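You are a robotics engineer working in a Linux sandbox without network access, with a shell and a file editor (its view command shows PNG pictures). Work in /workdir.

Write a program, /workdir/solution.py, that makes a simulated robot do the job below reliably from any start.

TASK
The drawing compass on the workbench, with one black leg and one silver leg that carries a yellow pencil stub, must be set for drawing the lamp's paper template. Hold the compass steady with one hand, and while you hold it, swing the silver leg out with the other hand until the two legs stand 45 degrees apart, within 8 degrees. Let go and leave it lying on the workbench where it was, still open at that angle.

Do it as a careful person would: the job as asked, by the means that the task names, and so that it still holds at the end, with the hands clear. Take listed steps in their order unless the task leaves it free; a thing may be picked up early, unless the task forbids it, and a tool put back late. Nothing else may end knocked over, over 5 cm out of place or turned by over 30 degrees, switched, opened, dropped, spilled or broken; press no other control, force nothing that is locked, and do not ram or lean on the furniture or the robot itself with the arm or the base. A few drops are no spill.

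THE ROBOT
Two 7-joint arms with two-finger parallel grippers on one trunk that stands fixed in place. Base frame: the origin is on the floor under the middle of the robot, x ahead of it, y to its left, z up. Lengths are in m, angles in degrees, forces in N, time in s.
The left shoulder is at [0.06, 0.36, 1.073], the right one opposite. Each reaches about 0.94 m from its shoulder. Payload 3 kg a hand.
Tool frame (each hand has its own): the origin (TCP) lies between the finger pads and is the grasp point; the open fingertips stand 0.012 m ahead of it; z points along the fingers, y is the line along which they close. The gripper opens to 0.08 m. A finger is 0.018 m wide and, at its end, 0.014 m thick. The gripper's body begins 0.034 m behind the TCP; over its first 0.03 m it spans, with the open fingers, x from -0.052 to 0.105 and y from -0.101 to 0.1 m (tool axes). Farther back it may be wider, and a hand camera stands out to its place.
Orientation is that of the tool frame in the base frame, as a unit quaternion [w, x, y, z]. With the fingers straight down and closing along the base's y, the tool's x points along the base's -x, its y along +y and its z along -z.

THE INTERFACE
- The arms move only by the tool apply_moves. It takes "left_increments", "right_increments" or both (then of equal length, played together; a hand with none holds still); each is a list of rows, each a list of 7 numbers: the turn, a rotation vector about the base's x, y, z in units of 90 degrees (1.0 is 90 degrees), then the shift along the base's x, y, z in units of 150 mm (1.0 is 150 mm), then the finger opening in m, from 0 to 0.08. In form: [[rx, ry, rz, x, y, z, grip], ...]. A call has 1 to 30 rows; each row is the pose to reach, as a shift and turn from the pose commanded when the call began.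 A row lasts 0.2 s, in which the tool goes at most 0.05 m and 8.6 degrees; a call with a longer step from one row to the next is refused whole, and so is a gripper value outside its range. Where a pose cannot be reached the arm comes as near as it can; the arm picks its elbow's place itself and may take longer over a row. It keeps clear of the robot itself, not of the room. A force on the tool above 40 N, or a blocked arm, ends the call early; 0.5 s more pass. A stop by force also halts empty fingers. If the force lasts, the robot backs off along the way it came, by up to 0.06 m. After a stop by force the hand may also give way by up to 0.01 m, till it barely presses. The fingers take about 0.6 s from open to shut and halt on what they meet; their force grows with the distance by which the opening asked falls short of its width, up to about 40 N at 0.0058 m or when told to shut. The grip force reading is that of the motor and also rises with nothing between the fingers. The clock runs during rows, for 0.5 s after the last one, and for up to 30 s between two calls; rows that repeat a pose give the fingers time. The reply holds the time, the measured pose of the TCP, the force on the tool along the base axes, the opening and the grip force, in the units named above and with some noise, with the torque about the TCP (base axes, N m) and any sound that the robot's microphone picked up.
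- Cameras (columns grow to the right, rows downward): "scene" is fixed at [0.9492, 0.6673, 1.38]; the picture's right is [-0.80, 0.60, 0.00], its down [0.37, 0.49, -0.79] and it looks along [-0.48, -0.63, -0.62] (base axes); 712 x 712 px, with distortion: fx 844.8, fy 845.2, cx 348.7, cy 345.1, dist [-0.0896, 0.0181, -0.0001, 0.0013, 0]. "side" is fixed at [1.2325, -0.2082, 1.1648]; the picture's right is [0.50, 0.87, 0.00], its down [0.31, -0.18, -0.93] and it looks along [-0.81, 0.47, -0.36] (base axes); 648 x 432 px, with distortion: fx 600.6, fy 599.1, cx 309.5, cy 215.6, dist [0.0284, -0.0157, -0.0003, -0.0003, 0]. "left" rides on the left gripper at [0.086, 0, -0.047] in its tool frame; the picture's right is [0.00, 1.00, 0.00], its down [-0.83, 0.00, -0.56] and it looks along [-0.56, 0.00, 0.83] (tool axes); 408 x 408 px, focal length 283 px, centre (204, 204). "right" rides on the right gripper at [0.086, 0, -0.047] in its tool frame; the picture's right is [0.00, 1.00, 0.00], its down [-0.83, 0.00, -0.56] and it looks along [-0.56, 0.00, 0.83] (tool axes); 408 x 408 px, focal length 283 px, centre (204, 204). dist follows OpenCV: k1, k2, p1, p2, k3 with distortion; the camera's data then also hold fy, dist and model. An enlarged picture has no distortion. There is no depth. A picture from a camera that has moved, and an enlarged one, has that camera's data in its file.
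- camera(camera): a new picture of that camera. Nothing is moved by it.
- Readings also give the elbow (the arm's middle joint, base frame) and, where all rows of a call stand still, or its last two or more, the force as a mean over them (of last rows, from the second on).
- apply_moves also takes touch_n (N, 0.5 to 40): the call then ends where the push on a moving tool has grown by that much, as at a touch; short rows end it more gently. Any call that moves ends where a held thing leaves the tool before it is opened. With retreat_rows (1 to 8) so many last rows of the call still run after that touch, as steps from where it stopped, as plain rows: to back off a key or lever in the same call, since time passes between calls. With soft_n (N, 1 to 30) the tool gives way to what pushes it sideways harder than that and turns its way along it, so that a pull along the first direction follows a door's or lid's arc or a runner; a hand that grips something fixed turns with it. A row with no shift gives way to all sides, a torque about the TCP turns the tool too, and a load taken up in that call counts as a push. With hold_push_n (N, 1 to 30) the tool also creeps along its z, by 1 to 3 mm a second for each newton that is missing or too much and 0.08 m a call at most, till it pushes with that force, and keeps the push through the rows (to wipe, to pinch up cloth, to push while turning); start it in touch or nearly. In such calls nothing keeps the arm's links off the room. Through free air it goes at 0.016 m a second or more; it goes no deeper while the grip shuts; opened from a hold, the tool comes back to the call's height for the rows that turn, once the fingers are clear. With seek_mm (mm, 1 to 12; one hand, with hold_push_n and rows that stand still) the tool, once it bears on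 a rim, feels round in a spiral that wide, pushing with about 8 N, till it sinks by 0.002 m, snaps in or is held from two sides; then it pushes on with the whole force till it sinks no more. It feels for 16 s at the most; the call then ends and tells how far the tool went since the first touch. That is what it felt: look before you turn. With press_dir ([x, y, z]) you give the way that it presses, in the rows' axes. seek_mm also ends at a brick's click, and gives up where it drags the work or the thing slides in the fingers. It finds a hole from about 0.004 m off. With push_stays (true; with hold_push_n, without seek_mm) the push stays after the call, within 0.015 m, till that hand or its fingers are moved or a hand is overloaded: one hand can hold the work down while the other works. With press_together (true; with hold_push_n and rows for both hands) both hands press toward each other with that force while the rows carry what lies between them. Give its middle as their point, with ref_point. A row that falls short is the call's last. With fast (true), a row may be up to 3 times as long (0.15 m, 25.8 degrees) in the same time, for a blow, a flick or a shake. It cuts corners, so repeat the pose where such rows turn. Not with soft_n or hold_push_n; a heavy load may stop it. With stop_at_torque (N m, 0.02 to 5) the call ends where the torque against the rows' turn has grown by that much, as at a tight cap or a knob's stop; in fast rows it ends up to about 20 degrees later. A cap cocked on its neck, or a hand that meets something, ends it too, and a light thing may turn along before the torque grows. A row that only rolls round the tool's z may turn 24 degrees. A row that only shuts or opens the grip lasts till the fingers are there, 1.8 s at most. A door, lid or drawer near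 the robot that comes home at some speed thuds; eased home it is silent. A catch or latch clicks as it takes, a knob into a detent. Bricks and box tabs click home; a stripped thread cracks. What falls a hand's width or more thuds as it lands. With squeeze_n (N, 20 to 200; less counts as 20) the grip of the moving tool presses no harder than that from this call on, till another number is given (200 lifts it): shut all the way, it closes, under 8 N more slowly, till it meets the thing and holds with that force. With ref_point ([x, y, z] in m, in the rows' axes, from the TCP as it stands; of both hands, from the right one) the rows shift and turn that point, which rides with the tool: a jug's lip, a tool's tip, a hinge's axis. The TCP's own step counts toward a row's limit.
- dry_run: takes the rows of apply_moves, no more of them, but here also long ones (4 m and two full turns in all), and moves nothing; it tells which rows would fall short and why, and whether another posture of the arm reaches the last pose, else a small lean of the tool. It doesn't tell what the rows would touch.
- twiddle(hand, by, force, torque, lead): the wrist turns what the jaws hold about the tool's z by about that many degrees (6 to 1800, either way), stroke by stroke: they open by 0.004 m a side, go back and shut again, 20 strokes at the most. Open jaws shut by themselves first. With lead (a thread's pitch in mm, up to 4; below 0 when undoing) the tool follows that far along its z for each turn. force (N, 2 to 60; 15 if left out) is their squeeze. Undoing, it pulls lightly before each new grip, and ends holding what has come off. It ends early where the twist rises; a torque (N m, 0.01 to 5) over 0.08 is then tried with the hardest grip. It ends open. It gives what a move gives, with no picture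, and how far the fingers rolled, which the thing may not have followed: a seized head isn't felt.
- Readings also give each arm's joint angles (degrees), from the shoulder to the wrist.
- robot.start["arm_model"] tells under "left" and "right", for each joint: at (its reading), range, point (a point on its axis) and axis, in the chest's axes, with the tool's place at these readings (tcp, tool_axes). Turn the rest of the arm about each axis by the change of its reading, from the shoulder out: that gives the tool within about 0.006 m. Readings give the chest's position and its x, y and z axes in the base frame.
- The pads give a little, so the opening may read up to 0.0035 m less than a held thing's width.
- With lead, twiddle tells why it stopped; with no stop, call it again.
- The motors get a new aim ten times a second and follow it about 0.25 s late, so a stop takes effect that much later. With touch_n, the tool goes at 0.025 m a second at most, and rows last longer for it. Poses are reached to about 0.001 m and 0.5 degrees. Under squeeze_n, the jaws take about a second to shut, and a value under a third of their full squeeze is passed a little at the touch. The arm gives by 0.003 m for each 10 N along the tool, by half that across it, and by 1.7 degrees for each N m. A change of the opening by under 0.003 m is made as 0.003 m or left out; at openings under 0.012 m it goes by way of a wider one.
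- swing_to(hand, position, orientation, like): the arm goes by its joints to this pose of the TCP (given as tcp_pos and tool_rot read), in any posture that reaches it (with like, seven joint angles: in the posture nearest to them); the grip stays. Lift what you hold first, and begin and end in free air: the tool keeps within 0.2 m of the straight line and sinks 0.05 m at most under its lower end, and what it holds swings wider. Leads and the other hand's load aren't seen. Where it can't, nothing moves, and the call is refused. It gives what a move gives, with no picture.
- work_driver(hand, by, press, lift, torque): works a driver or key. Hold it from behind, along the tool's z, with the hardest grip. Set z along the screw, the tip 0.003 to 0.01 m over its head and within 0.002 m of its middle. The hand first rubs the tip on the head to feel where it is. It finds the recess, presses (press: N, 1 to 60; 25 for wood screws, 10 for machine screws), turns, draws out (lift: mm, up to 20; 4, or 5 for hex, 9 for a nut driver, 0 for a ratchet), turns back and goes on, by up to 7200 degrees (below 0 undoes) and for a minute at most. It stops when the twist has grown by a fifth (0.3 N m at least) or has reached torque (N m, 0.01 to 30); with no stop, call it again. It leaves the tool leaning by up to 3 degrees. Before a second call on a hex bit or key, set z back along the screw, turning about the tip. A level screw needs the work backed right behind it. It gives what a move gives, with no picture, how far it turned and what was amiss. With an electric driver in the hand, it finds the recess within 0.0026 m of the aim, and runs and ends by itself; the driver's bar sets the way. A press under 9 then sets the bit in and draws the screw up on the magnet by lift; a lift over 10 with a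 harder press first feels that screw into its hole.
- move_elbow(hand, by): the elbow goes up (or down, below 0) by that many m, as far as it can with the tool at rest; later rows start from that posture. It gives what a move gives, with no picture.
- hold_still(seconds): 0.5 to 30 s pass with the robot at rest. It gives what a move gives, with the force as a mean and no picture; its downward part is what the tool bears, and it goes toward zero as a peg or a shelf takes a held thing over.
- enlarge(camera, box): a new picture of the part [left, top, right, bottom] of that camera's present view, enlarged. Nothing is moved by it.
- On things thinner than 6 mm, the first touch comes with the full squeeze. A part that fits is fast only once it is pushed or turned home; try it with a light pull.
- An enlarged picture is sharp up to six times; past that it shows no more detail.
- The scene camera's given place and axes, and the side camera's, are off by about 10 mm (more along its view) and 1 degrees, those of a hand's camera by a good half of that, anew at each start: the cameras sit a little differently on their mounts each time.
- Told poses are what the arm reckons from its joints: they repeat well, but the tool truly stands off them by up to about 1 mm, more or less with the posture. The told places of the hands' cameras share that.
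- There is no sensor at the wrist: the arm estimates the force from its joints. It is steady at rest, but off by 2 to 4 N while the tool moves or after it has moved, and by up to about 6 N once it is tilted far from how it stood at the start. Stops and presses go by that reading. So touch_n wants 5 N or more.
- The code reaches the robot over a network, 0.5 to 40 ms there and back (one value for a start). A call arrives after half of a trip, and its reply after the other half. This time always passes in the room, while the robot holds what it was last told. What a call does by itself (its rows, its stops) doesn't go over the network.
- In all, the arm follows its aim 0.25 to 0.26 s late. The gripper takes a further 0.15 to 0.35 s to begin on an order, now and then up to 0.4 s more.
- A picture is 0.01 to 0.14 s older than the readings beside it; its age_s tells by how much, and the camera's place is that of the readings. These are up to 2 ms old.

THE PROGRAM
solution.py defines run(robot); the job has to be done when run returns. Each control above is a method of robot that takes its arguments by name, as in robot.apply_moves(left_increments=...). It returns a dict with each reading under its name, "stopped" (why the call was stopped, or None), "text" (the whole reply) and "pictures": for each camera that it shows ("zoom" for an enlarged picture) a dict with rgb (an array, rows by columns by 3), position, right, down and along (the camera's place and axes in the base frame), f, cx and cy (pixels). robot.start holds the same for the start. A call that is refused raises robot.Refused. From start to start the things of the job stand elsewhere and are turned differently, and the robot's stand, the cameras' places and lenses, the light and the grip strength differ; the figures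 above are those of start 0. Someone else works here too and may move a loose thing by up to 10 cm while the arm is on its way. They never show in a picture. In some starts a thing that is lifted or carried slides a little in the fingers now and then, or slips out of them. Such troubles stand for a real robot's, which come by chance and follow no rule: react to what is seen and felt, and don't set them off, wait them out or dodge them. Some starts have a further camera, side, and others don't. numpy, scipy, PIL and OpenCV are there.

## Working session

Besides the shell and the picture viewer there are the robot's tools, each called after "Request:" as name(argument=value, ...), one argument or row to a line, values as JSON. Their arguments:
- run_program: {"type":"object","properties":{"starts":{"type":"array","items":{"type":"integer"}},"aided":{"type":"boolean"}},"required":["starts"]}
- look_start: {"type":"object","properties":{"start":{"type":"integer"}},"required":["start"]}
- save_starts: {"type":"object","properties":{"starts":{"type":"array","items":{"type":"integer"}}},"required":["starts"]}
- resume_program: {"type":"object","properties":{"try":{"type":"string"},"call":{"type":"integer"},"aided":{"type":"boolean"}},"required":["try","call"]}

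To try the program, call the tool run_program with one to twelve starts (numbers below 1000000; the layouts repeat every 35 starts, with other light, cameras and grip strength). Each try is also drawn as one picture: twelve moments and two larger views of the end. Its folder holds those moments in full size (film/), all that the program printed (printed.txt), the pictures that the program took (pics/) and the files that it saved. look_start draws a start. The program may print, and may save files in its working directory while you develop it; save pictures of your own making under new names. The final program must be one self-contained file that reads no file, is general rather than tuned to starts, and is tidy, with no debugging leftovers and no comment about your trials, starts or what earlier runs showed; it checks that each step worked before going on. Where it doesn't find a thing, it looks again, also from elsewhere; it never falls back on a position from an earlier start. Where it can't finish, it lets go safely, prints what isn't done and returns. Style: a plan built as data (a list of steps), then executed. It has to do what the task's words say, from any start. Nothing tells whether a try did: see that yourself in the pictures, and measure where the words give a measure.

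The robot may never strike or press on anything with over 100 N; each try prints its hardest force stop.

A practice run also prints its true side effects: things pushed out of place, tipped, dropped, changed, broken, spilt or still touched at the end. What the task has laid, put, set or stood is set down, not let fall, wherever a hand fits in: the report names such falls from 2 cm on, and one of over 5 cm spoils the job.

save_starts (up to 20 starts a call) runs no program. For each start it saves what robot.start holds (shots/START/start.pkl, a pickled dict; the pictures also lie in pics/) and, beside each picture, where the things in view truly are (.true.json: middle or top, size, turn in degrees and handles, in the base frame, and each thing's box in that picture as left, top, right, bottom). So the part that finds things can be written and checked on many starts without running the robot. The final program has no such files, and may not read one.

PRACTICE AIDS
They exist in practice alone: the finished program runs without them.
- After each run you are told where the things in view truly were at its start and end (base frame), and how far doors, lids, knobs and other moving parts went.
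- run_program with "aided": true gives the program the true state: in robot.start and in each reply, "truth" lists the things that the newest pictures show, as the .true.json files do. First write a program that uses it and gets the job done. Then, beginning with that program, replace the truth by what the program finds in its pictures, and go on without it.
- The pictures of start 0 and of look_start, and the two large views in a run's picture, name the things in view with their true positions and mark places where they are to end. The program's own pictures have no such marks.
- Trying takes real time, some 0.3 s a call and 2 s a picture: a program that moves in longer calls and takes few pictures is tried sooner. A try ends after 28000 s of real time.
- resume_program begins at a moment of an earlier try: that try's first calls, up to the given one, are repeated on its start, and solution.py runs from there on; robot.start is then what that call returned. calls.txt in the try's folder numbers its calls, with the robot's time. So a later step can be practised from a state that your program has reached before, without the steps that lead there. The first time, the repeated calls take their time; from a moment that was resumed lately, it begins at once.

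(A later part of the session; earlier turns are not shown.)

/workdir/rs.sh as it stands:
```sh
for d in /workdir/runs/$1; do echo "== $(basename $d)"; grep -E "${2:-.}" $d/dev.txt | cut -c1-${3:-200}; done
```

Request:
run_program(
  starts=[44,45,46,47,48,49,50,51,52,53,54,55],
  aided=true,
)

```text
start 44: the program ran to its end; ended at 136 s after 59 calls; force stops 0; side effects: none; picture: runs/017_start44/film.png
truly, at the start (base frame, m): drawing compass middle [0.872, 0.078, 0.786], turned -39.0 degrees; compass leg middle [0.869, 0.049, 0.786], turned to 12.0 degrees (shut 0.0, open 75.0)
truly, at the end (base frame, m): drawing compass middle [0.876, 0.079, 0.786], turned -38.0 degrees; compass leg middle [0.837, 0.04, 0.786], turned to 43.1 degrees (shut 0.0, open 75.0)
truly, parts that move: compass leg turns from 0 (shut) to 75 (open) degrees: 12 at the start, 12 to 43.1 on the way, 43.1 at the end
Done: the compass lies in its place, open at 45 degrees.
cpu 33

start 45: the program ran to its end; ended at 132 s after 61 calls; force stops 0; side effects: none; picture: runs/017_start45/film.png
truly, at the start (base frame, m): drawing compass middle [0.701, 0.287, 0.786], turned 7.0 degrees; compass leg middle [0.719, 0.265, 0.786], turned to 12.0 degrees (shut 0.0, open 75.0); teaspoon middle [0.93, -0.115, 0.787], turned -8.0 degrees
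truly, at the end (base frame, m): drawing compass middle [0.704, 0.288, 0.786], turned 6.0 degrees; compass leg middle [0.704, 0.234, 0.786], turned to 41.4 degrees (shut 0.0, open 75.0)
truly, parts that move: compass leg turns from 0 (shut) to 75 (open) degrees: 12 at the start, 12 to 41.4 on the way, 41.4 at the end
Done: the compass lies in its place, open at 42 degrees.
cpu 33

start 46: the program ran to its end; ended at 138 s after 61 calls; force stops 0; side effects: none; picture: runs/017_start46/film.png
truly, at the start (base frame, m): drawing compass middle [0.773, 0.11, 0.786], turned -171.0 degrees; compass leg middle [0.755, 0.131, 0.786], turned to 12.0 degrees (shut 0.0, open 75.0)
truly, at the end (base frame, m): drawing compass middle [0.776, 0.112, 0.786], turned -171.0 degrees; compass leg middle [0.775, 0.168, 0.786], turned to 43.9 degrees (shut 0.0, open 75.0)
truly, parts that move: compass leg turns from 0 (shut) to 75 (open) degrees: 12 at the start, 12 to 43.9 on the way, 43.9 at the end
Done: the compass lies in its place, open at 44 degrees.
cpu 33

start 47: the program ran to its end; ended at 316 s after 133 calls; force stops 0; side effects: none; picture: runs/017_start47/film.png
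truly, at the start (base frame, m): drawing compass middle [0.723, -0.108, 0.786], turned 7.0 degrees; compass leg middle [0.741, -0.13, 0.786], turned to 12.0 degrees (shut 0.0, open 75.0)
truly, at the end (base frame, m): drawing compass middle [0.721, -0.108, 0.786], turned 7.0 degrees; compass leg middle [0.721, -0.164, 0.786], turned to 43.5 degrees (shut 0.0, open 75.0)
truly, parts that move: compass leg turns from 0 (shut) to 75 (open) degrees: 12 at the start, 11.9 to 43.5 on the way, 43.5 at the end
Setback: the right hand didn't arrive (it fell short).
Done: the compass lies in its place, open at 43 degrees.
cpu 115

start 48: the program ran to its end; ended at 133 s after 61 calls; force stops 0; side effects: none; picture: runs/017_start48/film.png
truly, at the start (base frame, m): drawing compass middle [0.772, -0.044, 0.786], turned -132.0 degrees; compass leg middle [0.744, -0.039, 0.786], turned to 12.0 degrees (shut 0.0, open 75.0)
truly, at the end (base frame, m): drawing compass middle [0.769, -0.04, 0.786], turned -136.0 degrees; compass leg middle [0.736, 0.003, 0.786], turned to 42.2 degrees (shut 0.0, open 75.0)
truly, parts that move: compass leg turns from 0 (shut) to 75 (open) degrees: 12 at the start, 12 to 42.2 on the way, 42.2 at the end
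Done: the compass lies in its place, open at 42 degrees.
cpu 32

start 49: the program ran to its end; ended at 132 s after 61 calls; force stops 0; side effects: none; picture: runs/017_start49/film.png
truly, at the start (base frame, m): drawing compass middle [0.668, 0.113, 0.786], turned -172.0 degrees; compass leg middle [0.65, 0.135, 0.786], turned to 12.0 degrees (shut 0.0, open 75.0)
truly, at the end (base frame, m): drawing compass middle [0.67, 0.115, 0.786], turned -172.0 degrees; compass leg middle [0.671, 0.172, 0.786], turned to 45.0 degrees (shut 0.0, open 75.0)
truly, parts that move: compass leg turns from 0 (shut) to 75 (open) degrees: 12 at the start, 12 to 45 on the way, 45 at the end
Done: the compass lies in its place, open at 45 degrees.
cpu 32

start 50: the program ran to its end; ended at 232 s after 103 calls; force stops 0; side effects: none; picture: runs/017_start50/film.png
truly, at the start (base frame, m): drawing compass middle [0.706, -0.105, 0.786], turned 142.0 degrees; compass leg middle [0.709, -0.077, 0.786], turned to 12.0 degrees (shut 0.0, open 75.0); pipe lamp body middle [1.008, 0.36, 0.836], turned -114.0 degrees; small powder cup middle [1.023, 0.228, 0.796], turned -90.0 degrees
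truly, at the end (base frame, m): drawing compass middle [0.701, -0.107, 0.786], turned 142.0 degrees; compass leg middle [0.745, -0.068, 0.786], turned to 46.2 degrees (shut 0.0, open 75.0)
truly, parts that move: compass leg turns from 0 (shut) to 75 (open) degrees: 12 at the start, 12 to 51.6 on the way, 46.2 at the end
Done: the compass lies in its place, open at 46 degrees.
cpu 58

start 51: the program ran to its end; ended at 143 s after 61 calls; force stops 0; side effects: none; picture: runs/017_start51/film.png
truly, at the start (base frame, m): drawing compass middle [0.871, -0.038, 0.786], turned -12.0 degrees; compass leg middle [0.881, -0.065, 0.786], turned to 12.0 degrees (shut 0.0, open 75.0)
truly, at the end (base frame, m): drawing compass middle [0.871, -0.039, 0.786], turned -13.0 degrees; compass leg middle [0.851, -0.091, 0.786], turned to 43.5 degrees (shut 0.0, open 75.0)
truly, parts that move: compass leg turns from 0 (shut) to 75 (open) degrees: 12 at the start, 12 to 43.5 on the way, 43.5 at the end
Done: the compass lies in its place, open at 43 degrees.
cpu 33

start 52: the program ran to its end; ended at 134 s after 63 calls; force stops 0; side effects: none; picture: runs/017_start52/film.png
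truly, at the start (base frame, m): drawing compass middle [0.692, -0.067, 0.786], turned -179.0 degrees; compass leg middle [0.677, -0.043, 0.786], turned to 12.0 degrees (shut 0.0, open 75.0); pencil middle [0.841, -0.535, 0.784], turned 4.0 degrees
truly, at the end (base frame, m): drawing compass middle [0.693, -0.066, 0.786], turned -179.0 degrees; compass leg middle [0.701, -0.009, 0.786], turned to 45.6 degrees (shut 0.0, open 75.0)
truly, parts that move: compass leg turns from 0 (shut) to 75 (open) degrees: 12 at the start, 11.8 to 45.6 on the way, 45.6 at the end
Done: the compass lies in its place, open at 45 degrees.
cpu 33

start 53: the program ran to its end; ended at 136 s after 61 calls; force stops 0; side effects: none; picture: runs/017_start53/film.png
truly, at the start (base frame, m): drawing compass middle [0.763, -0.098, 0.786], turned 52.0 degrees; compass leg middle [0.791, -0.101, 0.786], turned to 12.0 degrees (shut 0.0, open 75.0)
truly, at the end (base frame, m): drawing compass middle [0.761, -0.091, 0.786], turned 52.0 degrees; compass leg middle [0.8, -0.133, 0.786], turned to 44.6 degrees (shut 0.0, open 75.0)
truly, parts that move: compass leg turns from 0 (shut) to 75 (open) degrees: 12 at the start, 11.7 to 44.6 on the way, 44.6 at the end
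Done: the compass lies in its place, open at 45 degrees.
cpu 33

start 54: the program ran to its end; ended at 124 s after 59 calls; force stops 0; side effects: none; picture: runs/017_start54/film.png
truly, at the start (base frame, m): drawing compass middle [0.755, 0.136, 0.786], turned -49.0 degrees; compass leg middle [0.746, 0.109, 0.786], turned to 12.0 degrees (shut 0.0, open 75.0)
truly, at the end (base frame, m): drawing compass middle [0.756, 0.134, 0.786], turned -48.0 degrees; compass leg middle [0.71, 0.102, 0.786], turned to 43.6 degrees (shut 0.0, open 75.0)
truly, parts that move: compass leg turns from 0 (shut) to 75 (open) degrees: 12 at the start, 12 to 43.6 on the way, 43.6 at the end
Done: the compass lies in its place, open at 45 degrees.
cpu 32

start 55: the program ran to its end; ended at 137 s after 61 calls; force stops 0; side effects: none; picture: runs/017_start55/film.png
truly, at the start (base frame, m): drawing compass middle [0.806, -0.132, 0.786], turned -166.0 degrees; compass leg middle [0.786, -0.112, 0.786], turned to 12.0 degrees (shut 0.0, open 75.0); pipe lamp body middle [1.008, 0.26, 0.836], turned -114.0 degrees
truly, at the end (base frame, m): drawing compass middle [0.805, -0.132, 0.786], turned -166.0 degrees; compass leg middle [0.8, -0.074, 0.786], turned to 45.6 degrees (shut 0.0, open 75.0)
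truly, parts that move: compass leg turns from 0 (shut) to 75 (open) degrees: 12 at the start, 12 to 45.6 on the way, 45.6 at the end
Done: the compass lies in its place, open at 46 degrees.
cpu 32
```

Request:
run_program(
  starts=[56,57,58,59,60,61,62,63,64,65,66,67],
  aided=true,
)

```text
start 56: the program ran to its end; ended at 130 s after 61 calls; force stops 0; side effects: none; picture: runs/018_start56/film.png
truly, at the start (base frame, m): drawing compass middle [0.706, 0.167, 0.786], turned -141.0 degrees; compass leg middle [0.679, 0.177, 0.786], turned to 12.0 degrees (shut 0.0, open 75.0)
truly, at the end (base frame, m): drawing compass middle [0.705, 0.167, 0.786], turned -142.0 degrees; compass leg middle [0.677, 0.215, 0.786], turned to 44.1 degrees (shut 0.0, open 75.0)
truly, parts that move: compass leg turns from 0 (shut) to 75 (open) degrees: 12 at the start, 11.5 to 44.1 on the way, 44.1 at the end
Done: the compass lies in its place, open at 44 degrees.
cpu 30

start 57: the program ran to its end; ended at 119 s after 55 calls; force stops 0; side effects: none; picture: runs/018_start57/film.png
truly, at the start (base frame, m): drawing compass middle [0.709, -0.177, 0.786], turned -47.0 degrees; compass leg middle [0.702, -0.204, 0.786], turned to 12.0 degrees (shut 0.0, open 75.0)
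truly, at the end (base frame, m): drawing compass middle [0.711, -0.177, 0.786], turned -47.0 degrees; compass leg middle [0.664, -0.209, 0.786], turned to 45.0 degrees (shut 0.0, open 75.0)
truly, parts that move: compass leg turns from 0 (shut) to 75 (open) degrees: 12 at the start, 12 to 45 on the way, 45 at the end
Done: the compass lies in its place, open at 45 degrees.
cpu 29

start 58: the program ran to its end; ended at 128 s after 59 calls; force stops 0; side effects: none; picture: runs/018_start58/film.png
truly, at the start (base frame, m): drawing compass middle [0.756, -0.08, 0.786], turned 100.0 degrees; compass leg middle [0.777, -0.062, 0.786], turned to 12.0 degrees (shut 0.0, open 75.0); paper sheet middle [0.955, -0.35, 0.78], its own corners [[0.847, -0.204, 0.78], [0.853, -0.5, 0.78], [1.062, -0.497, 0.78], [1.057, -0.2, 0.78]], 100% lying open; teaspoon middle [0.93, -0.115, 0.787], turned -8.0 degrees
truly, at the end (base frame, m): drawing compass middle [0.748, -0.082, 0.786], turned 99.0 degrees; compass leg middle [0.803, -0.08, 0.786], turned to 42.6 degrees (shut 0.0, open 75.0)
truly, parts that move: compass leg turns from 0 (shut) to 75 (open) degrees: 12 at the start, 11.9 to 42.6 on the way, 42.6 at the end; kitchen scale tare button slides from 0 (shut) to 2 (open) mm: -0 at the start, -0 to -0 on the way, -0 at the end
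Done: the compass lies in its place, open at 43 degrees.
cpu 29

start 59: the program ran to its end; ended at 128 s after 59 calls; force stops 0; side effects: none; picture: runs/018_start59/film.png
truly, at the start (base frame, m): drawing compass middle [0.853, 0.01, 0.786], turned -55.0 degrees; compass leg middle [0.841, -0.016, 0.786], turned to 12.0 degrees (shut 0.0, open 75.0)
truly, at the end (base frame, m): drawing compass middle [0.853, 0.011, 0.786], turned -54.0 degrees; compass leg middle [0.803, -0.015, 0.786], turned to 43.9 degrees (shut 0.0, open 75.0)
truly, parts that move: compass leg turns from 0 (shut) to 75 (open) degrees: 12 at the start, 12 to 43.9 on the way, 43.9 at the end
Done: the compass lies in its place, open at 44 degrees.
cpu 29

start 60: the program ran to its end; ended at 135 s after 60 calls; force stops 0; side effects: none; picture: runs/018_start60/film.png
truly, at the start (base frame, m): drawing compass middle [0.819, -0.004, 0.786], turned 145.0 degrees; compass leg middle [0.82, 0.025, 0.786], turned to 12.0 degrees (shut 0.0, open 75.0)
truly, at the end (base frame, m): drawing compass middle [0.823, -0.003, 0.786], turned 151.0 degrees; compass leg middle [0.855, 0.042, 0.786], turned to 42.1 degrees (shut 0.0, open 75.0)
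truly, parts that move: compass leg turns from 0 (shut) to 75 (open) degrees: 12 at the start, 12 to 42.1 on the way, 42.1 at the end
Done: the compass lies in its place, open at 42 degrees.
cpu 29

start 61: the program ran to its end; ended at 127 s after 61 calls; force stops 0; side effects: none; picture: runs/018_start61/film.png
truly, at the start (base frame, m): drawing compass middle [0.672, 0.113, 0.786], turned 50.0 degrees; compass leg middle [0.7, 0.108, 0.786], turned to 12.0 degrees (shut 0.0, open 75.0); marked pipe middle [0.92, 0.53, 0.848], turned -90.0 degrees
truly, at the end (base frame, m): drawing compass middle [0.67, 0.116, 0.786], turned 51.0 degrees; compass leg middle [0.707, 0.074, 0.786], turned to 44.1 degrees (shut 0.0, open 75.0)
truly, parts that move: compass leg turns from 0 (shut) to 75 (open) degrees: 12 at the start, 11.8 to 44.1 on the way, 44.1 at the end
Done: the compass lies in its place, open at 44 degrees.
cpu 29

start 62: the program ran to its end; ended at 158 s after 60 calls; force stops 0; side effects: none; picture: runs/018_start62/film.png
truly, at the start (base frame, m): drawing compass middle [0.708, -0.095, 0.786], turned -169.0 degrees; compass leg middle [0.689, -0.074, 0.786], turned to 12.0 degrees (shut 0.0, open 75.0); pipe lamp body middle [0.958, 0.31, 0.836], turned -114.0 degrees; small powder cup middle [0.973, 0.178, 0.796], turned -90.0 degrees
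truly, at the end (base frame, m): drawing compass middle [0.7, -0.103, 0.786], turned -171.0 degrees; compass leg middle [0.697, -0.05, 0.786], turned to 41.0 degrees (shut 0.0, open 75.0)
truly, parts that move: compass leg turns from 0 (shut) to 75 (open) degrees: 12 at the start, 12 to 41 on the way, 41 at the end
Done: the compass lies in its place, open at 40 degrees.
cpu 53

start 63: the program ran to its end; ended at 129 s after 59 calls; force stops 0; side effects: none; picture: runs/018_start63/film.png
truly, at the start (base frame, m): drawing compass middle [0.761, 0.091, 0.786], turned 17.0 degrees; compass leg middle [0.783, 0.072, 0.786], turned to 12.0 degrees (shut 0.0, open 75.0)
truly, at the end (base frame, m): drawing compass middle [0.762, 0.093, 0.786], turned 17.0 degrees; compass leg middle [0.77, 0.038, 0.786], turned to 43.4 degrees (shut 0.0, open 75.0)
truly, parts that move: compass leg turns from 0 (shut) to 75 (open) degrees: 12 at the start, 12 to 43.4 on the way, 43.4 at the end
Done: the compass lies in its place, open at 44 degrees.
cpu 29

start 64: the program ran to its end; ended at 121 s after 57 calls; force stops 0; side effects: none; picture: runs/018_start64/film.png
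truly, at the start (base frame, m): drawing compass middle [0.777, -0.017, 0.786], turned -97.0 degrees; compass leg middle [0.751, -0.029, 0.786], turned to 12.0 degrees (shut 0.0, open 75.0)
truly, at the end (base frame, m): drawing compass middle [0.777, -0.022, 0.786], turned -97.0 degrees; compass leg middle [0.723, -0.007, 0.786], turned to 43.7 degrees (shut 0.0, open 75.0)
truly, parts that move: compass leg turns from 0 (shut) to 75 (open) degrees: 12 at the start, 12 to 43.7 on the way, 43.7 at the end
Done: the compass lies in its place, open at 44 degrees.
cpu 29

start 65: the program ran to its end; ended at 122 s after 61 calls; force stops 0; side effects: none; picture: runs/018_start65/film.png
truly, at the start (base frame, m): drawing compass middle [0.707, 0.182, 0.786], turned 77.0 degrees; compass leg middle [0.734, 0.191, 0.786], turned to 12.0 degrees (shut 0.0, open 75.0); teaspoon middle [0.98, -0.115, 0.787], turned -8.0 degrees
truly, at the end (base frame, m): drawing compass middle [0.71, 0.179, 0.786], turned 77.0 degrees; compass leg middle [0.762, 0.16, 0.786], turned to 43.1 degrees (shut 0.0, open 75.0)
truly, parts that move: compass leg turns from 0 (shut) to 75 (open) degrees: 12 at the start, 11.9 to 43.1 on the way, 43.1 at the end
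Done: the compass lies in its place, open at 44 degrees.
cpu 29

start 66: the program ran to its end; ended at 133 s after 61 calls; force stops 0; side effects: none; picture: runs/018_start66/film.png
truly, at the start (base frame, m): drawing compass middle [0.793, -0.079, 0.786], turned 75.0 degrees; compass leg middle [0.821, -0.071, 0.786], turned to 12.0 degrees (shut 0.0, open 75.0)
truly, at the end (base frame, m): drawing compass middle [0.795, -0.075, 0.786], turned 75.0 degrees; compass leg middle [0.846, -0.097, 0.786], turned to 42.8 degrees (shut 0.0, open 75.0)
truly, parts that move: compass leg turns from 0 (shut) to 75 (open) degrees: 12 at the start, 11.9 to 42.8 on the way, 42.8 at the end; kitchen scale tare button slides from 0 (shut) to 2 (open) mm: -0 at the start, -0 to -0 on the way, -0 at the end
Done: the compass lies in its place, open at 43 degrees.
cpu 30

start 67: the program ran to its end; ended at 125 s after 61 calls; force stops 0; side effects: none; picture: runs/018_start67/film.png
truly, at the start (base frame, m): drawing compass middle [0.778, -0.148, 0.786], turned -100.0 degrees; compass leg middle [0.751, -0.158, 0.786], turned to 12.0 degrees (shut 0.0, open 75.0); pencil middle [0.836, -0.535, 0.784], turned 4.0 degrees
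truly, at the end (base frame, m): drawing compass middle [0.771, -0.151, 0.786], turned -102.0 degrees; compass leg middle [0.718, -0.132, 0.786], turned to 43.9 degrees (shut 0.0, open 75.0)
truly, parts that move: compass leg turns from 0 (shut) to 75 (open) degrees: 12 at the start, 12 to 43.9 on the way, 43.9 at the end
Done: the compass lies in its place, open at 44 degrees.
cpu 29
```

```bash
cd /workdir && sh rs.sh '017_start47' . 200; sh rs.sh '017_start50' . 200; sh rs.sh '018_start62' . 200
```

```text
== 017_start47
    fit 1 score 0.64 guess [1.4, 2.3, -0.4, -0.0, -0.0] -> [-0.0, 1.0, 1.7, 0.5, 0.8]
    fit 1 score 0.53 guess [1.8, 2.7, -1.4, -0.2, 0.0] -> [-0.6, 0.3, 2.8, -12.4, -12.5]
    fit 1 score 0.55 guess [0.9, 1.9, -0.3, -0.2, -0.1] -> [-0.2, -0.3, 2.9, -13.5, -13.2]
    fit 1 score 0.82 guess [1.8, -3.1, -0.1, -0.2, 2.1] -> [-0.3, -1.0, 1.6, -0.4, 0.4]
survey (0.723 -0.109 7 12) err [-0.3, -1.0, 1.6, -0.4, 0.4] edge 0.63 0.0 inside 0.087 things 6684 t 170.4
plan [('take', 'l:body:out14'), ('slide', 'l:body:out14', '(0.683 -0.149 -33 12)'), ('take', 'r:leg:out19'), ('swing', 'r:leg:out19'), ('leave', 'left'), ('slide', 'r:leg:out19', '(0.723 -0.109 7 45)'
    fit 1 score 0.64 guess [-0.3, -1.0, 1.6, -0.4, 0.4] -> [-0.1, -0.2, 1.6, -0.6, 0.3]
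    feel -0.5
    fit 1 score 0.6 guess [-0.1, -0.2, 1.1, -0.6, 0.3] -> [0.5, -0.2, 1.1, -0.6, 0.2]
    shut 0.0053
  take l:body:out14 t=190.1 w=0.0053,0.08 g=33.6,0.2 Mz=0.06,-0.05 true=(0.727 -0.109 6 12) err=[-3.5, 0.2, 1.1, 0.4, 0.2]
  slide l:body:out14 (0.683 -0.149 -33 12) t=195.4 w=0.0053,0.08 g=33.4,0.0 Mz=-0.09,-0.02 true=(0.685 -0.151 -33 12) err=[-2.9, 0.7, 1.1, -0.4, 0.2]
    fit 1 score 0.81 guess [-2.9, 0.7, 1.1, -0.4, 0.2] -> [3.3, -1.0, 1.1, 0.3, -0.4]
    feel -1.0
    shut 0.0057
  take r:leg:out19 t=214.7 w=0.0053,0.0057 g=34.4,34.4 Mz=-0.05,-0.06 true=(0.686 -0.151 -33 12) err=[2.4, -1.6, 1.1, 0.3, -0.3]
    lead 23.6 t=216.9 w=0.006,0.0064 g=34.3,34.0 Mz=-0.72,0.53 true=(0.681 -0.156 -38 13) err=[3.1, 9.4, 1.1, 5.3, 10.5]
    lead 33.6 t=219.0 w=0.0062,0.0069 g=33.7,33.7 Mz=-0.63,0.52 true=(0.680 -0.155 -39 21) err=[4.6, 12.9, 1.1, 6.3, 12.4]
    lead 42.5 t=221.2 w=0.0062,0.0071 g=34.3,34.2 Mz=-0.69,0.66 true=(0.681 -0.154 -39 30) err=[6.4, 13.2, 1.1, 6.3, 13.0]
    lead 50.5 t=223.3 w=0.0062,0.0071 g=33.8,34.1 Mz=-0.66,0.49 true=(0.681 -0.154 -39 38) err=[8.3, 12.9, 1.1, 6.3, 12.8]
    lead 55.7 t=225.4 w=0.006,0.0069 g=34.4,33.6 Mz=-0.65,0.6 true=(0.683 -0.153 -38 43) err=[9.6, 10.9, 1.1, 5.3, 12.3]
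Setback: the right hand didn't arrive (it fell short).
retreat [('leave', 'left'), ('carry', 'r:leg:out19', '(0.698 -0.151 -34 56)'), ('leave', 'right')]
  leave left t=237.1 w=0.0154,0.0057 g=0.1,33.7 Mz=-0.09,0.08 true=(0.684 -0.153 -35 44) err=[-2.1, -0.5, 1.1, 1.3, 12.2]
    lead 55.7 t=238.2 w=0.0154,0.0057 g=0.1,33.9 Mz=-0.1,-0.04 true=(0.684 -0.153 -35 44) err=[-2.1, -0.5, 11.1, 1.3, 12.2]
  slide r:leg:out19 (0.698 -0.151 -34 56) t=239.5 w=0.0154,0.0057 g=0.1,33.7 Mz=-0.09,0.08 true=(0.698 -0.153 -35 44) err=[-1.3, 0.0, 11.1, 1.3, 12.2]
  carry r:leg:out19 (0.698 -0.151 -34 56) t=241.3 w=0.0154,0.0057 g=0.0,34.6 Mz=-0.08,0.02 true=(0.699 -0.154 -35 44) err=[-2.7, 0.3, 1.1, 1.3, 12.2]
  leave right t=251.5 w=0.0154,0.0237 g=0.0,0.0 Mz=-0.18,-0.01 true=(0.699 -0.154 -35 44) err=[-2.7, 0.3, 1.1, 1.3, 12.2]
    fit 1 score 0.95 guess [-0.1, 2.8, -2.1, 0.1, 0.3] -> [-1.2, 0.4, 2.2, 0.4, 0.0]
survey (0.699 -0.152 325 44) err [-1.2, 0.4, 2.2, 0.4, 0.0] edge 0.631 0.0 inside 0.04 things 7034 t 266.2
plan [('take', 'r:leg:out8'), ('slide', 'r:leg:out8', '(0.723 -0.109 7 45)'), ('leave', 'right')]
    fit 1 score 0.9 guess [-1.2, 0.4, 2.2, 0.4, 0.0] -> [3.8, -2.8, 2.2, -0.1, -0.9]
    feel -1.9
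    fit 1 score 0.97 guess [3.8, -2.8, 0.3, -0.1, -0.9] -> [1.1, -0.7, 0.2, 0.3, -0.5]
    shut 0.0057
  take r:leg:out8 t=283.7 w=0.0154,0.0057 g=0.1,34.3 Mz=-0.03,-0.16 true=(0.700 -0.152 -34 44) err=[1.6, -1.5, 0.2, -0.7, -0.5]
  slide r:leg:out8 (0.723 -0.109 7 45) t=289.1 w=0.0154,0.0057 g=0.0,34.1 Mz=-0.02,-0.11 true=(0.721 -0.109 7 44) err=[1.8, -0.3, 0.2, -0.4, -0.5]
  leave right t=300.9 w=0.0154,0.0237 g=0.0,0.0 Mz=-0.03,0.01 true=(0.721 -0.108 7 44) err=[1.7, -1.3, 0.2, -0.4, -0.5]
    fit 1 score 0.73 guess [1.9, 2.1, -1.3, 0.4, -0.2] -> [-4.1, 1.1, 9.8, -0.2, -0.5]
survey (0.717 -0.107 7 43) err [-4.1, 1.1, 9.8, -0.2, -0.5] edge 0.63 0.0 inside 0.073 things 8026 t 316.1
plan []
Done: the compass lies in its place, open at 43 degrees.
cpu 115
== 017_start50
    fit 1 score 0.85 guess [1.9, 2.7, 0.3, -0.6, 1.0] -> [1.6, 2.6, 1.4, -0.5, 0.1]
survey (0.703 -0.106 142 12) err [1.6, 2.6, 1.4, -0.5, 0.1] edge 0.628 0.0 inside 0.087 things 8334 t 69.1
plan [('take', 'r:body:out14'), ('take', 'l:leg:out19'), ('swing', 'l:leg:out19'), ('leave', 'left'), ('leave', 'right')]
    fit 1 score 0.51 guess [1.6, 2.6, 1.4, -0.5, 0.1] -> [-0.7, 1.3, 1.4, -0.4, 0.0]
    feel -0.7
    fit 1 score 0.51 guess [-0.7, 1.3, 0.7, -0.4, 0.0] -> [-0.0, 1.3, 0.7, -0.4, 0.1]
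    shut 0.0053
  take r:body:out14 t=88.9 w=0.0242,0.0053 g=0.0,38.3 Mz=-0.19,-0.07 true=(0.703 -0.106 142 12) err=[-1.0, -0.7, 0.7, -0.4, 0.1]
    fit 1 score 0.58 guess [-1.0, -0.7, 0.7, -0.4, 0.1] -> [0.3, 1.3, 0.7, -6.1, -5.6]
    feel -0.5
    shut 0.0057
  take l:leg:out19 t=105.0 w=0.0057,0.0053 g=37.9,37.8 Mz=-0.07,-0.1 true=(0.703 -0.106 142 12) err=[0.3, 1.3, 0.7, -6.1, -5.8]
    lead 18.4 t=107.1 w=0.0062,0.0053 g=37.9,38.2 Mz=0.43,-0.22 true=(0.705 -0.108 141 21) err=[1.9, 8.6, 0.7, -5.1, -2.3]
    lead 26.4 t=109.3 w=0.0062,0.0053 g=38.1,37.6 Mz=0.44,-0.14 true=(0.705 -0.108 141 29) err=[3.0, 8.6, 0.7, -5.1, -2.3]
    lead 34.4 t=111.4 w=0.0059,0.0053 g=37.9,38.1 Mz=0.43,0.0 true=(0.704 -0.109 141 37) err=[4.0, 7.0, 0.7, -5.1, -2.6]
    lead 42.4 t=113.5 w=0.0059,0.0053 g=37.7,38.3 Mz=0.48,0.02 true=(0.704 -0.108 141 45) err=[4.5, 7.5, 0.7, -5.1, -2.7]
    lead 49.0 t=115.7 w=0.0059,0.0053 g=37.8,38.1 Mz=0.33,-0.05 true=(0.704 -0.108 141 52) err=[5.3, 7.1, 0.7, -5.1, -2.6]
    lead 45.0 t=117.8 w=0.0057,0.0051 g=38.2,37.7 Mz=-0.19,0.17 true=(0.703 -0.107 142 52) err=[0.9, 0.5, 0.7, -6.1, -6.6]
  leave left t=127.5 w=0.0238,0.0051 g=0.0,37.9 Mz=-0.08,0.04 true=(0.703 -0.106 142 52) err=[0.3, 1.3, 0.7, -6.1, -6.6]
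  leave right t=139.3 w=0.0238,0.0242 g=0.1,0.0 Mz=-0.09,0.06 true=(0.703 -0.106 142 52) err=[0.3, 1.3, 0.7, -6.1, -6.6]
    fit 1 score 0.9 guess [1.2, 1.1, -1.2, -0.2, 0.2] -> [2.2, 2.1, 1.4, -0.3, -0.4]
survey (0.701 -0.106 142 51) err [2.2, 2.1, 1.4, -0.3, -0.4] edge 0.629 0.0 inside 0.104 things 7744 t 154.3
plan [('take', 'r:body:out14'), ('take', 'l:leg:out19'), ('swing', 'l:leg:out19'), ('leave', 'left'), ('leave', 'right')]
    fit 1 score 0.83 guess [2.2, 2.1, 1.4, -0.3, -0.4] -> [-1.4, 1.1, 1.4, -0.2, -0.0]
    feel -0.9
    fit 1 score 0.89 guess [-1.4, 1.1, 0.5, -0.2, -0.0] -> [-0.3, 1.1, 0.5, -0.2, 0.1]
    shut 0.0053
  take r:body:out14 t=174.2 w=0.0238,0.0053 g=0.0,37.8 Mz=-0.05,-0.1 true=(0.701 -0.106 142 52) err=[-1.9, -0.1, 0.5, -0.2, 0.1]
    fit 1 score 0.73 guess [-1.9, -0.1, 0.5, -0.2, 0.1] -> [0.9, -0.3, 0.5, 0.4, 0.2]
    feel -0.1
    shut 0.0057
  take l:leg:out19 t=190.9 w=0.0057,0.0055 g=38.5,37.7 Mz=-0.06,-0.1 true=(0.701 -0.106 142 51) err=[0.9, -0.3, 0.5, 0.4, 0.6]
    lead 45.0 t=193.1 w=0.0059,0.0055 g=38.3,38.2 Mz=-0.64,0.05 true=(0.701 -0.106 143 48) err=[-3.4, -6.8, 0.5, -0.6, -3.3]
    lead 45.0 t=195.2 w=0.0057,0.0055 g=38.3,38.3 Mz=-0.21,0.21 true=(0.700 -0.108 143 46) err=[0.7, -1.7, 0.5, -0.6, -1.5]
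  leave left t=204.6 w=0.0238,0.0053 g=0.0,38.5 Mz=-0.01,-0.06 true=(0.701 -0.106 142 46) err=[0.9, -0.3, 0.5, 0.4, -1.2]
  leave right t=216.1 w=0.0238,0.0242 g=0.0,0.1 Mz=-0.17,0.05 true=(0.701 -0.106 142 46) err=[0.9, -0.3, 0.5, 0.4, -1.2]
    fit 1 score 0.89 guess [0.4, 0.3, -3.0, 0.2, 0.8] -> [1.9, 2.2, 1.4, -0.1, -0.3]
survey (0.699 -0.107 142 46) err [1.9, 2.2, 1.4, -0.1, -0.3] edge 0.631 0.0 inside 0.097 things 8540 t 231.6
plan []
Done: the compass lies in its place, open at 46 degrees.
cpu 58
== 018_start62
    fit 1 score 0.81 guess [0.4, 2.0, 0.3, -0.6, 0.3] -> [-0.4, 1.4, -0.0, -0.8, -0.7]
survey (0.709 -0.095 190 11) err [-0.4, 1.4, -0.0, -0.8, -0.7] edge 0.581 0.0 inside 0.133 things 9892 t 40.6
plan [('take', 'l:leg:out19'), ('slide', 'l:leg:out19', '(0.689 -0.075 140 11)'), ('take', 'r:body:out8'), ('swing', 'l:leg:out19'), ('leave', 'left'), ('slide', 'r:body:out8', '(0.701 -0.103 190 45)'
    fit 1 score 0.76 guess [-0.4, 1.4, -0.0, -0.8, -0.7] -> [2.3, -1.2, -0.0, 0.3, -0.9]
    feel -0.2
    fit 1 score 0.76 guess [2.3, -1.2, -0.3, 0.3, -0.9] -> [1.8, -1.1, -0.3, 0.4, -0.8]
    shut 0.0058
  take l:leg:out19 t=81.1 w=0.0058,0.0794 g=31.4,0.0 Mz=0.08,0.03 true=(0.709 -0.095 -168 12) err=[2.0, -0.1, -0.3, -0.6, -0.8]
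  slide l:leg:out19 (0.689 -0.075 140 11) t=86.2 w=0.0058,0.0794 g=32.1,0.0 Mz=0.01,0.03 true=(0.690 -0.078 141 12) err=[2.2, -0.4, -0.3, -0.8, -0.8]
    fit 1 score 0.51 guess [2.2, -0.4, -0.3, -0.8, -0.8] -> [2.4, 1.1, -0.3, -0.4, -0.3]
    feel 0.7
    shut 0.0054
  take r:body:out8 t=104.1 w=0.0058,0.0054 g=32.2,32.3 Mz=-0.05,0.08 true=(0.689 -0.077 140 12) err=[0.8, -0.2, -0.3, 0.6, -0.3]
    lead 23.7 t=106.3 w=0.0061,0.0058 g=31.9,32.2 Mz=0.54,-0.57 true=(0.693 -0.076 136 16) err=[2.5, 8.0, -0.3, 4.6, 7.9]
    lead 32.4 t=108.4 w=0.0061,0.0058 g=32.0,31.9 Mz=0.52,-0.51 true=(0.693 -0.076 136 24) err=[3.7, 9.6, -0.3, 4.6, 8.0]
    lead 40.4 t=110.6 w=0.0061,0.0058 g=32.1,32.6 Mz=0.46,-0.46 true=(0.692 -0.078 137 33) err=[5.9, 8.7, -0.3, 3.6, 7.6]
    lead 48.4 t=112.8 w=0.0061,0.0054 g=31.7,32.2 Mz=0.62,-0.49 true=(0.691 -0.077 137 41) err=[5.8, 8.4, -0.3, 3.6, 7.5]
    lead 43.7 t=114.9 w=0.0058,0.0054 g=32.2,32.6 Mz=-0.01,-0.28 true=(0.691 -0.076 138 41) err=[1.5, 0.5, -0.3, 2.6, 2.7]
  leave left t=124.6 w=0.0237,0.0051 g=0.1,32.4 Mz=0.08,-0.06 true=(0.688 -0.075 140 41) err=[-1.3, 0.7, -0.3, 0.6, 2.7]
  slide r:body:out8 (0.701 -0.103 190 45) t=129.8 w=0.0237,0.0051 g=0.2,32.3 Mz=0.0,0.06 true=(0.699 -0.103 -170 41) err=[-1.6, 0.6, -0.3, 0.2, 2.7]
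  leave right t=143.1 w=0.0237,0.024 g=0.0,0.0 Mz=0.1,-0.02 true=(0.700 -0.103 -171 41) err=[-0.8, -0.6, -0.3, 1.2, 2.7]
    fit 1 score 0.83 guess [-1.0, 1.8, -1.4, -0.9, 0.5] -> [-0.7, 1.7, -0.4, -1.0, -0.8]
survey (0.701 -0.104 188 40) err [-0.7, 1.7, -0.4, -1.0, -0.8] edge 0.581 0.0 inside 0.132 things 10849 t 157.6
plan []
Done: the compass lies in its place, open at 40 degrees.
cpu 53
```

```bash
cd /workdir && grep -h -E "^ +fit 1" runs/01[678]_*/dev.txt | awk '{print $4}' | sort -n | head -20 | tr '\n' ' '; echo; grep -E "shut" runs/01[678]_*/dev.txt | awk '{print $3}' | sort | uniq -c | tr '\n' ' '; echo; for d in runs/01[678]_*; do echo "$(basename $d) $(grep -E 'take' $d/dev.txt | grep -v plan | sed -E 's/ *take ([^ ]*) .*err=/\1 /' | tr '\n' ' ')"; done | cut -c1-170
```

```text
0.38 0.43 0.44 0.45 0.46 0.46 0.46 0.46 0.46 0.48 0.48 0.48 0.48 0.48 0.49 0.49 0.49 0.49 0.51 0.51 
      1 0.005       2 0.0051       5 0.0052      15 0.0053       6 0.0054       5 0.0055      12 0.0056      11 0.0057       9 0.0058       8 0.0059       6 0.006       1 0.0061       1 0.0062 
016_start108 r:leg:out19 [-0.6, -1.2, 0.0, 0.6, -0.2] l:body:out14 [0.1, 0.3, 0.0, 1.5, 0.6] 
016_start143 r:leg:out19 [2.5, -0.4, -0.5, -0.3, -0.5] l:body:out14 [-0.9, 1.0, -0.5, 0.4, 0.3] 
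016_start35 l:leg:out19 [0.8, 0.9, 0.8, -0.7, -0.2] r:body:out14 [-1.1, -0.3, 0.8, 0.4, -0.2] 
016_start36 l:body:out14 [-1.9, 1.0, 0.9, 0.1, 0.3] r:leg:out19 [4.3, 0.6, 0.9, -0.2, -0.4] 
016_start37 l:body:out14 [-2.2, 0.4, 0.1, 1.1, 0.7] r:leg:out19 [0.1, -0.9, 0.1, -0.3, -0.4] 
016_start38 r:leg:out19 [4.7, -1.6, -1.1, -0.3, -0.7] l:body:out14 [0.7, -0.2, -1.1, -0.4, -0.3] 
016_start39 r:leg:in31c5 [2.4, -1.3, 0.6, -0.3, -0.4] l:body:out14 [-1.0, -0.4, 0.2, 0.5, 0.2] r:leg:out19 [-1.4, 0.9, 0.2, -0.8, -0.3] 
016_start40 l:body:out14 [-3.4, 0.0, 0.1, 0.1, 0.2] r:leg:out19 [1.3, 0.4, 0.1, 0.1, -0.2] 
016_start41 l:leg:out19 [0.2, 0.2, 0.4, -0.5, -0.7] r:body:out14 [-2.7, -1.3, 0.4, 0.2, -0.2] 
016_start42 l:body:out14 [-0.7, 0.0, 0.1, -0.3, -0.6] r:leg:out19 [-0.9, -1.0, 0.1, 0.4, 0.3] 
016_start43 l:leg:in31c-5 [-0.2, -1.7, 0.2, 0.9, 0.0] r:body:out14 [-1.2, 0.2, 0.6, 0.1, -0.3] l:leg:out19 [2.6, -1.9, 0.6, 1.0, -0.1] 
016_start73 r:leg:out19 [0.0, -0.2, 0.3, -0.3, -0.4] l:body:out14 [-1.3, 1.6, 0.3, 1.2, 0.3] 
017_start44 l:body:out14 [-1.4, 0.3, 0.2, -0.8, 0.2] r:leg:out19 [-1.2, -1.2, 0.2, 1.1, 0.0] 
017_start45 l:body:out14 [-3.6, -0.5, 0.1, 0.3, 0.4] r:leg:out19 [-1.4, -1.6, 0.1, 1.0, 0.1] 
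017_start46 l:leg:out19 [1.6, 0.5, 0.6, -0.9, -0.9] r:body:out14 [-0.3, 1.3, 0.6, 0.2, -0.3] 
017_start47 l:body:out14 [-3.5, 0.2, 1.1, 0.4, 0.2] r:leg:out19 [2.4, -1.6, 1.1, 0.3, -0.3] r:leg:out8 [1.6, -1.5, 0.2, -0.7, -0.5] 
017_start48 r:leg:out19 [-0.6, -1.1, 0.1, 0.1, -0.3] l:body:out14 [-1.2, -1.2, 0.1, -1.1, -1.2] 
017_start49 l:leg:out19 [1.6, -0.0, 0.1, -0.4, -0.5] r:body:out14 [0.1, 0.3, 0.1, -0.3, -0.3] 
017_start50 r:body:out14 [-1.0, -0.7, 0.7, -0.4, 0.1] l:leg:out19 [0.3, 1.3, 0.7, -6.1, -5.8] r:body:out14 [-1.9, -0.1, 0.5, -0.2, 0.1] l:leg:out19 [0.9, -0.3, 0.5, 0.4, 
017_start51 l:body:out14 [-1.0, -0.1, 0.2, -0.2, 0.5] r:leg:out19 [0.5, -0.1, 0.2, 0.6, 0.2] 
017_start52 r:body:out8 [-0.6, 0.6, -0.2, 0.0, 0.0] l:leg:out19 [-0.5, -2.0, -0.2, 0.7, -0.1] 
017_start53 r:body:out14 [-2.5, 0.1, -0.7, -0.8, -0.1] l:leg:out19 [-1.3, -0.8, -0.7, 0.7, 0.3] 
017_start54 l:body:out14 [-2.0, -0.5, 0.3, 0.0, 0.7] r:leg:out19 [0.1, 0.5, 0.3, 0.2, 0.3] 
017_start55 r:leg:out19 [1.8, 0.5, 0.0, -1.0, -0.3] l:body:out14 [-0.6, 0.9, 0.0, 0.9, -0.0] 
018_start56 l:body:out14 [-2.4, 0.4, 0.6, 0.3, -0.9] r:leg:out19 [0.6, -0.2, 0.6, -0.1, 0.1] 
018_start57 l:body:out14 [-0.8, 0.1, -0.0, -0.7, 0.7] r:leg:out19 [-1.5, 0.1, -0.0, 0.6, -0.0] 
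018_start58 r:body:out14 [-2.0, -0.5, 0.8, -0.9, -0.1] l:leg:out19 [-1.1, -0.4, 0.8, 0.1, -0.2] 
018_start59 l:body:out14 [-0.1, -0.3, 1.0, 0.1, 0.6] r:leg:out19 [0.1, -0.7, 1.0, -0.2, -0.4] 
018_start60 l:leg:out19 [1.7, -0.4, 0.1, -1.4, -0.7] r:body:out14 [-0.5, 0.6, 0.1, 0.5, -0.2] 
018_start61 r:body:out14 [-2.3, -0.3, 1.0, -0.1, 0.1] l:leg:out19 [1.6, -3.7, 1.0, 0.3, -0.4] 
018_start62 l:leg:out19 [2.0, -0.1, -0.3, -0.6, -0.8] r:body:out8 [0.8, -0.2, -0.3, 0.6, -0.3] 
018_start63 l:body:out14 [-1.1, -0.3, 0.4, 0.2, 0.5] r:leg:out19 [-0.6, -0.7, 0.4, 0.9, 0.3] 
018_start64 l:body:out14 [-3.1, 0.4, 0.1, -0.1, -1.1] r:leg:out19 [-1.5, 0.2, 0.1, -0.1, -0.1] 
018_start65 r:body:out14 [-1.0, 0.4, 0.5, -0.9, 0.1] l:leg:out19 [0.3, 1.2, 0.5, -0.1, -0.3] 
018_start66 r:body:out14 [-1.3, 0.8, -0.1, 0.5, -0.1] l:leg:out19 [0.2, -2.0, -0.1, 1.2, -0.2] 
018_start67 r:leg:out19 [2.6, 0.3, 0.3, -0.1, -0.3] l:body:out14 [-1.6, 0.7, 0.3, 0.3, 0.1] 
```

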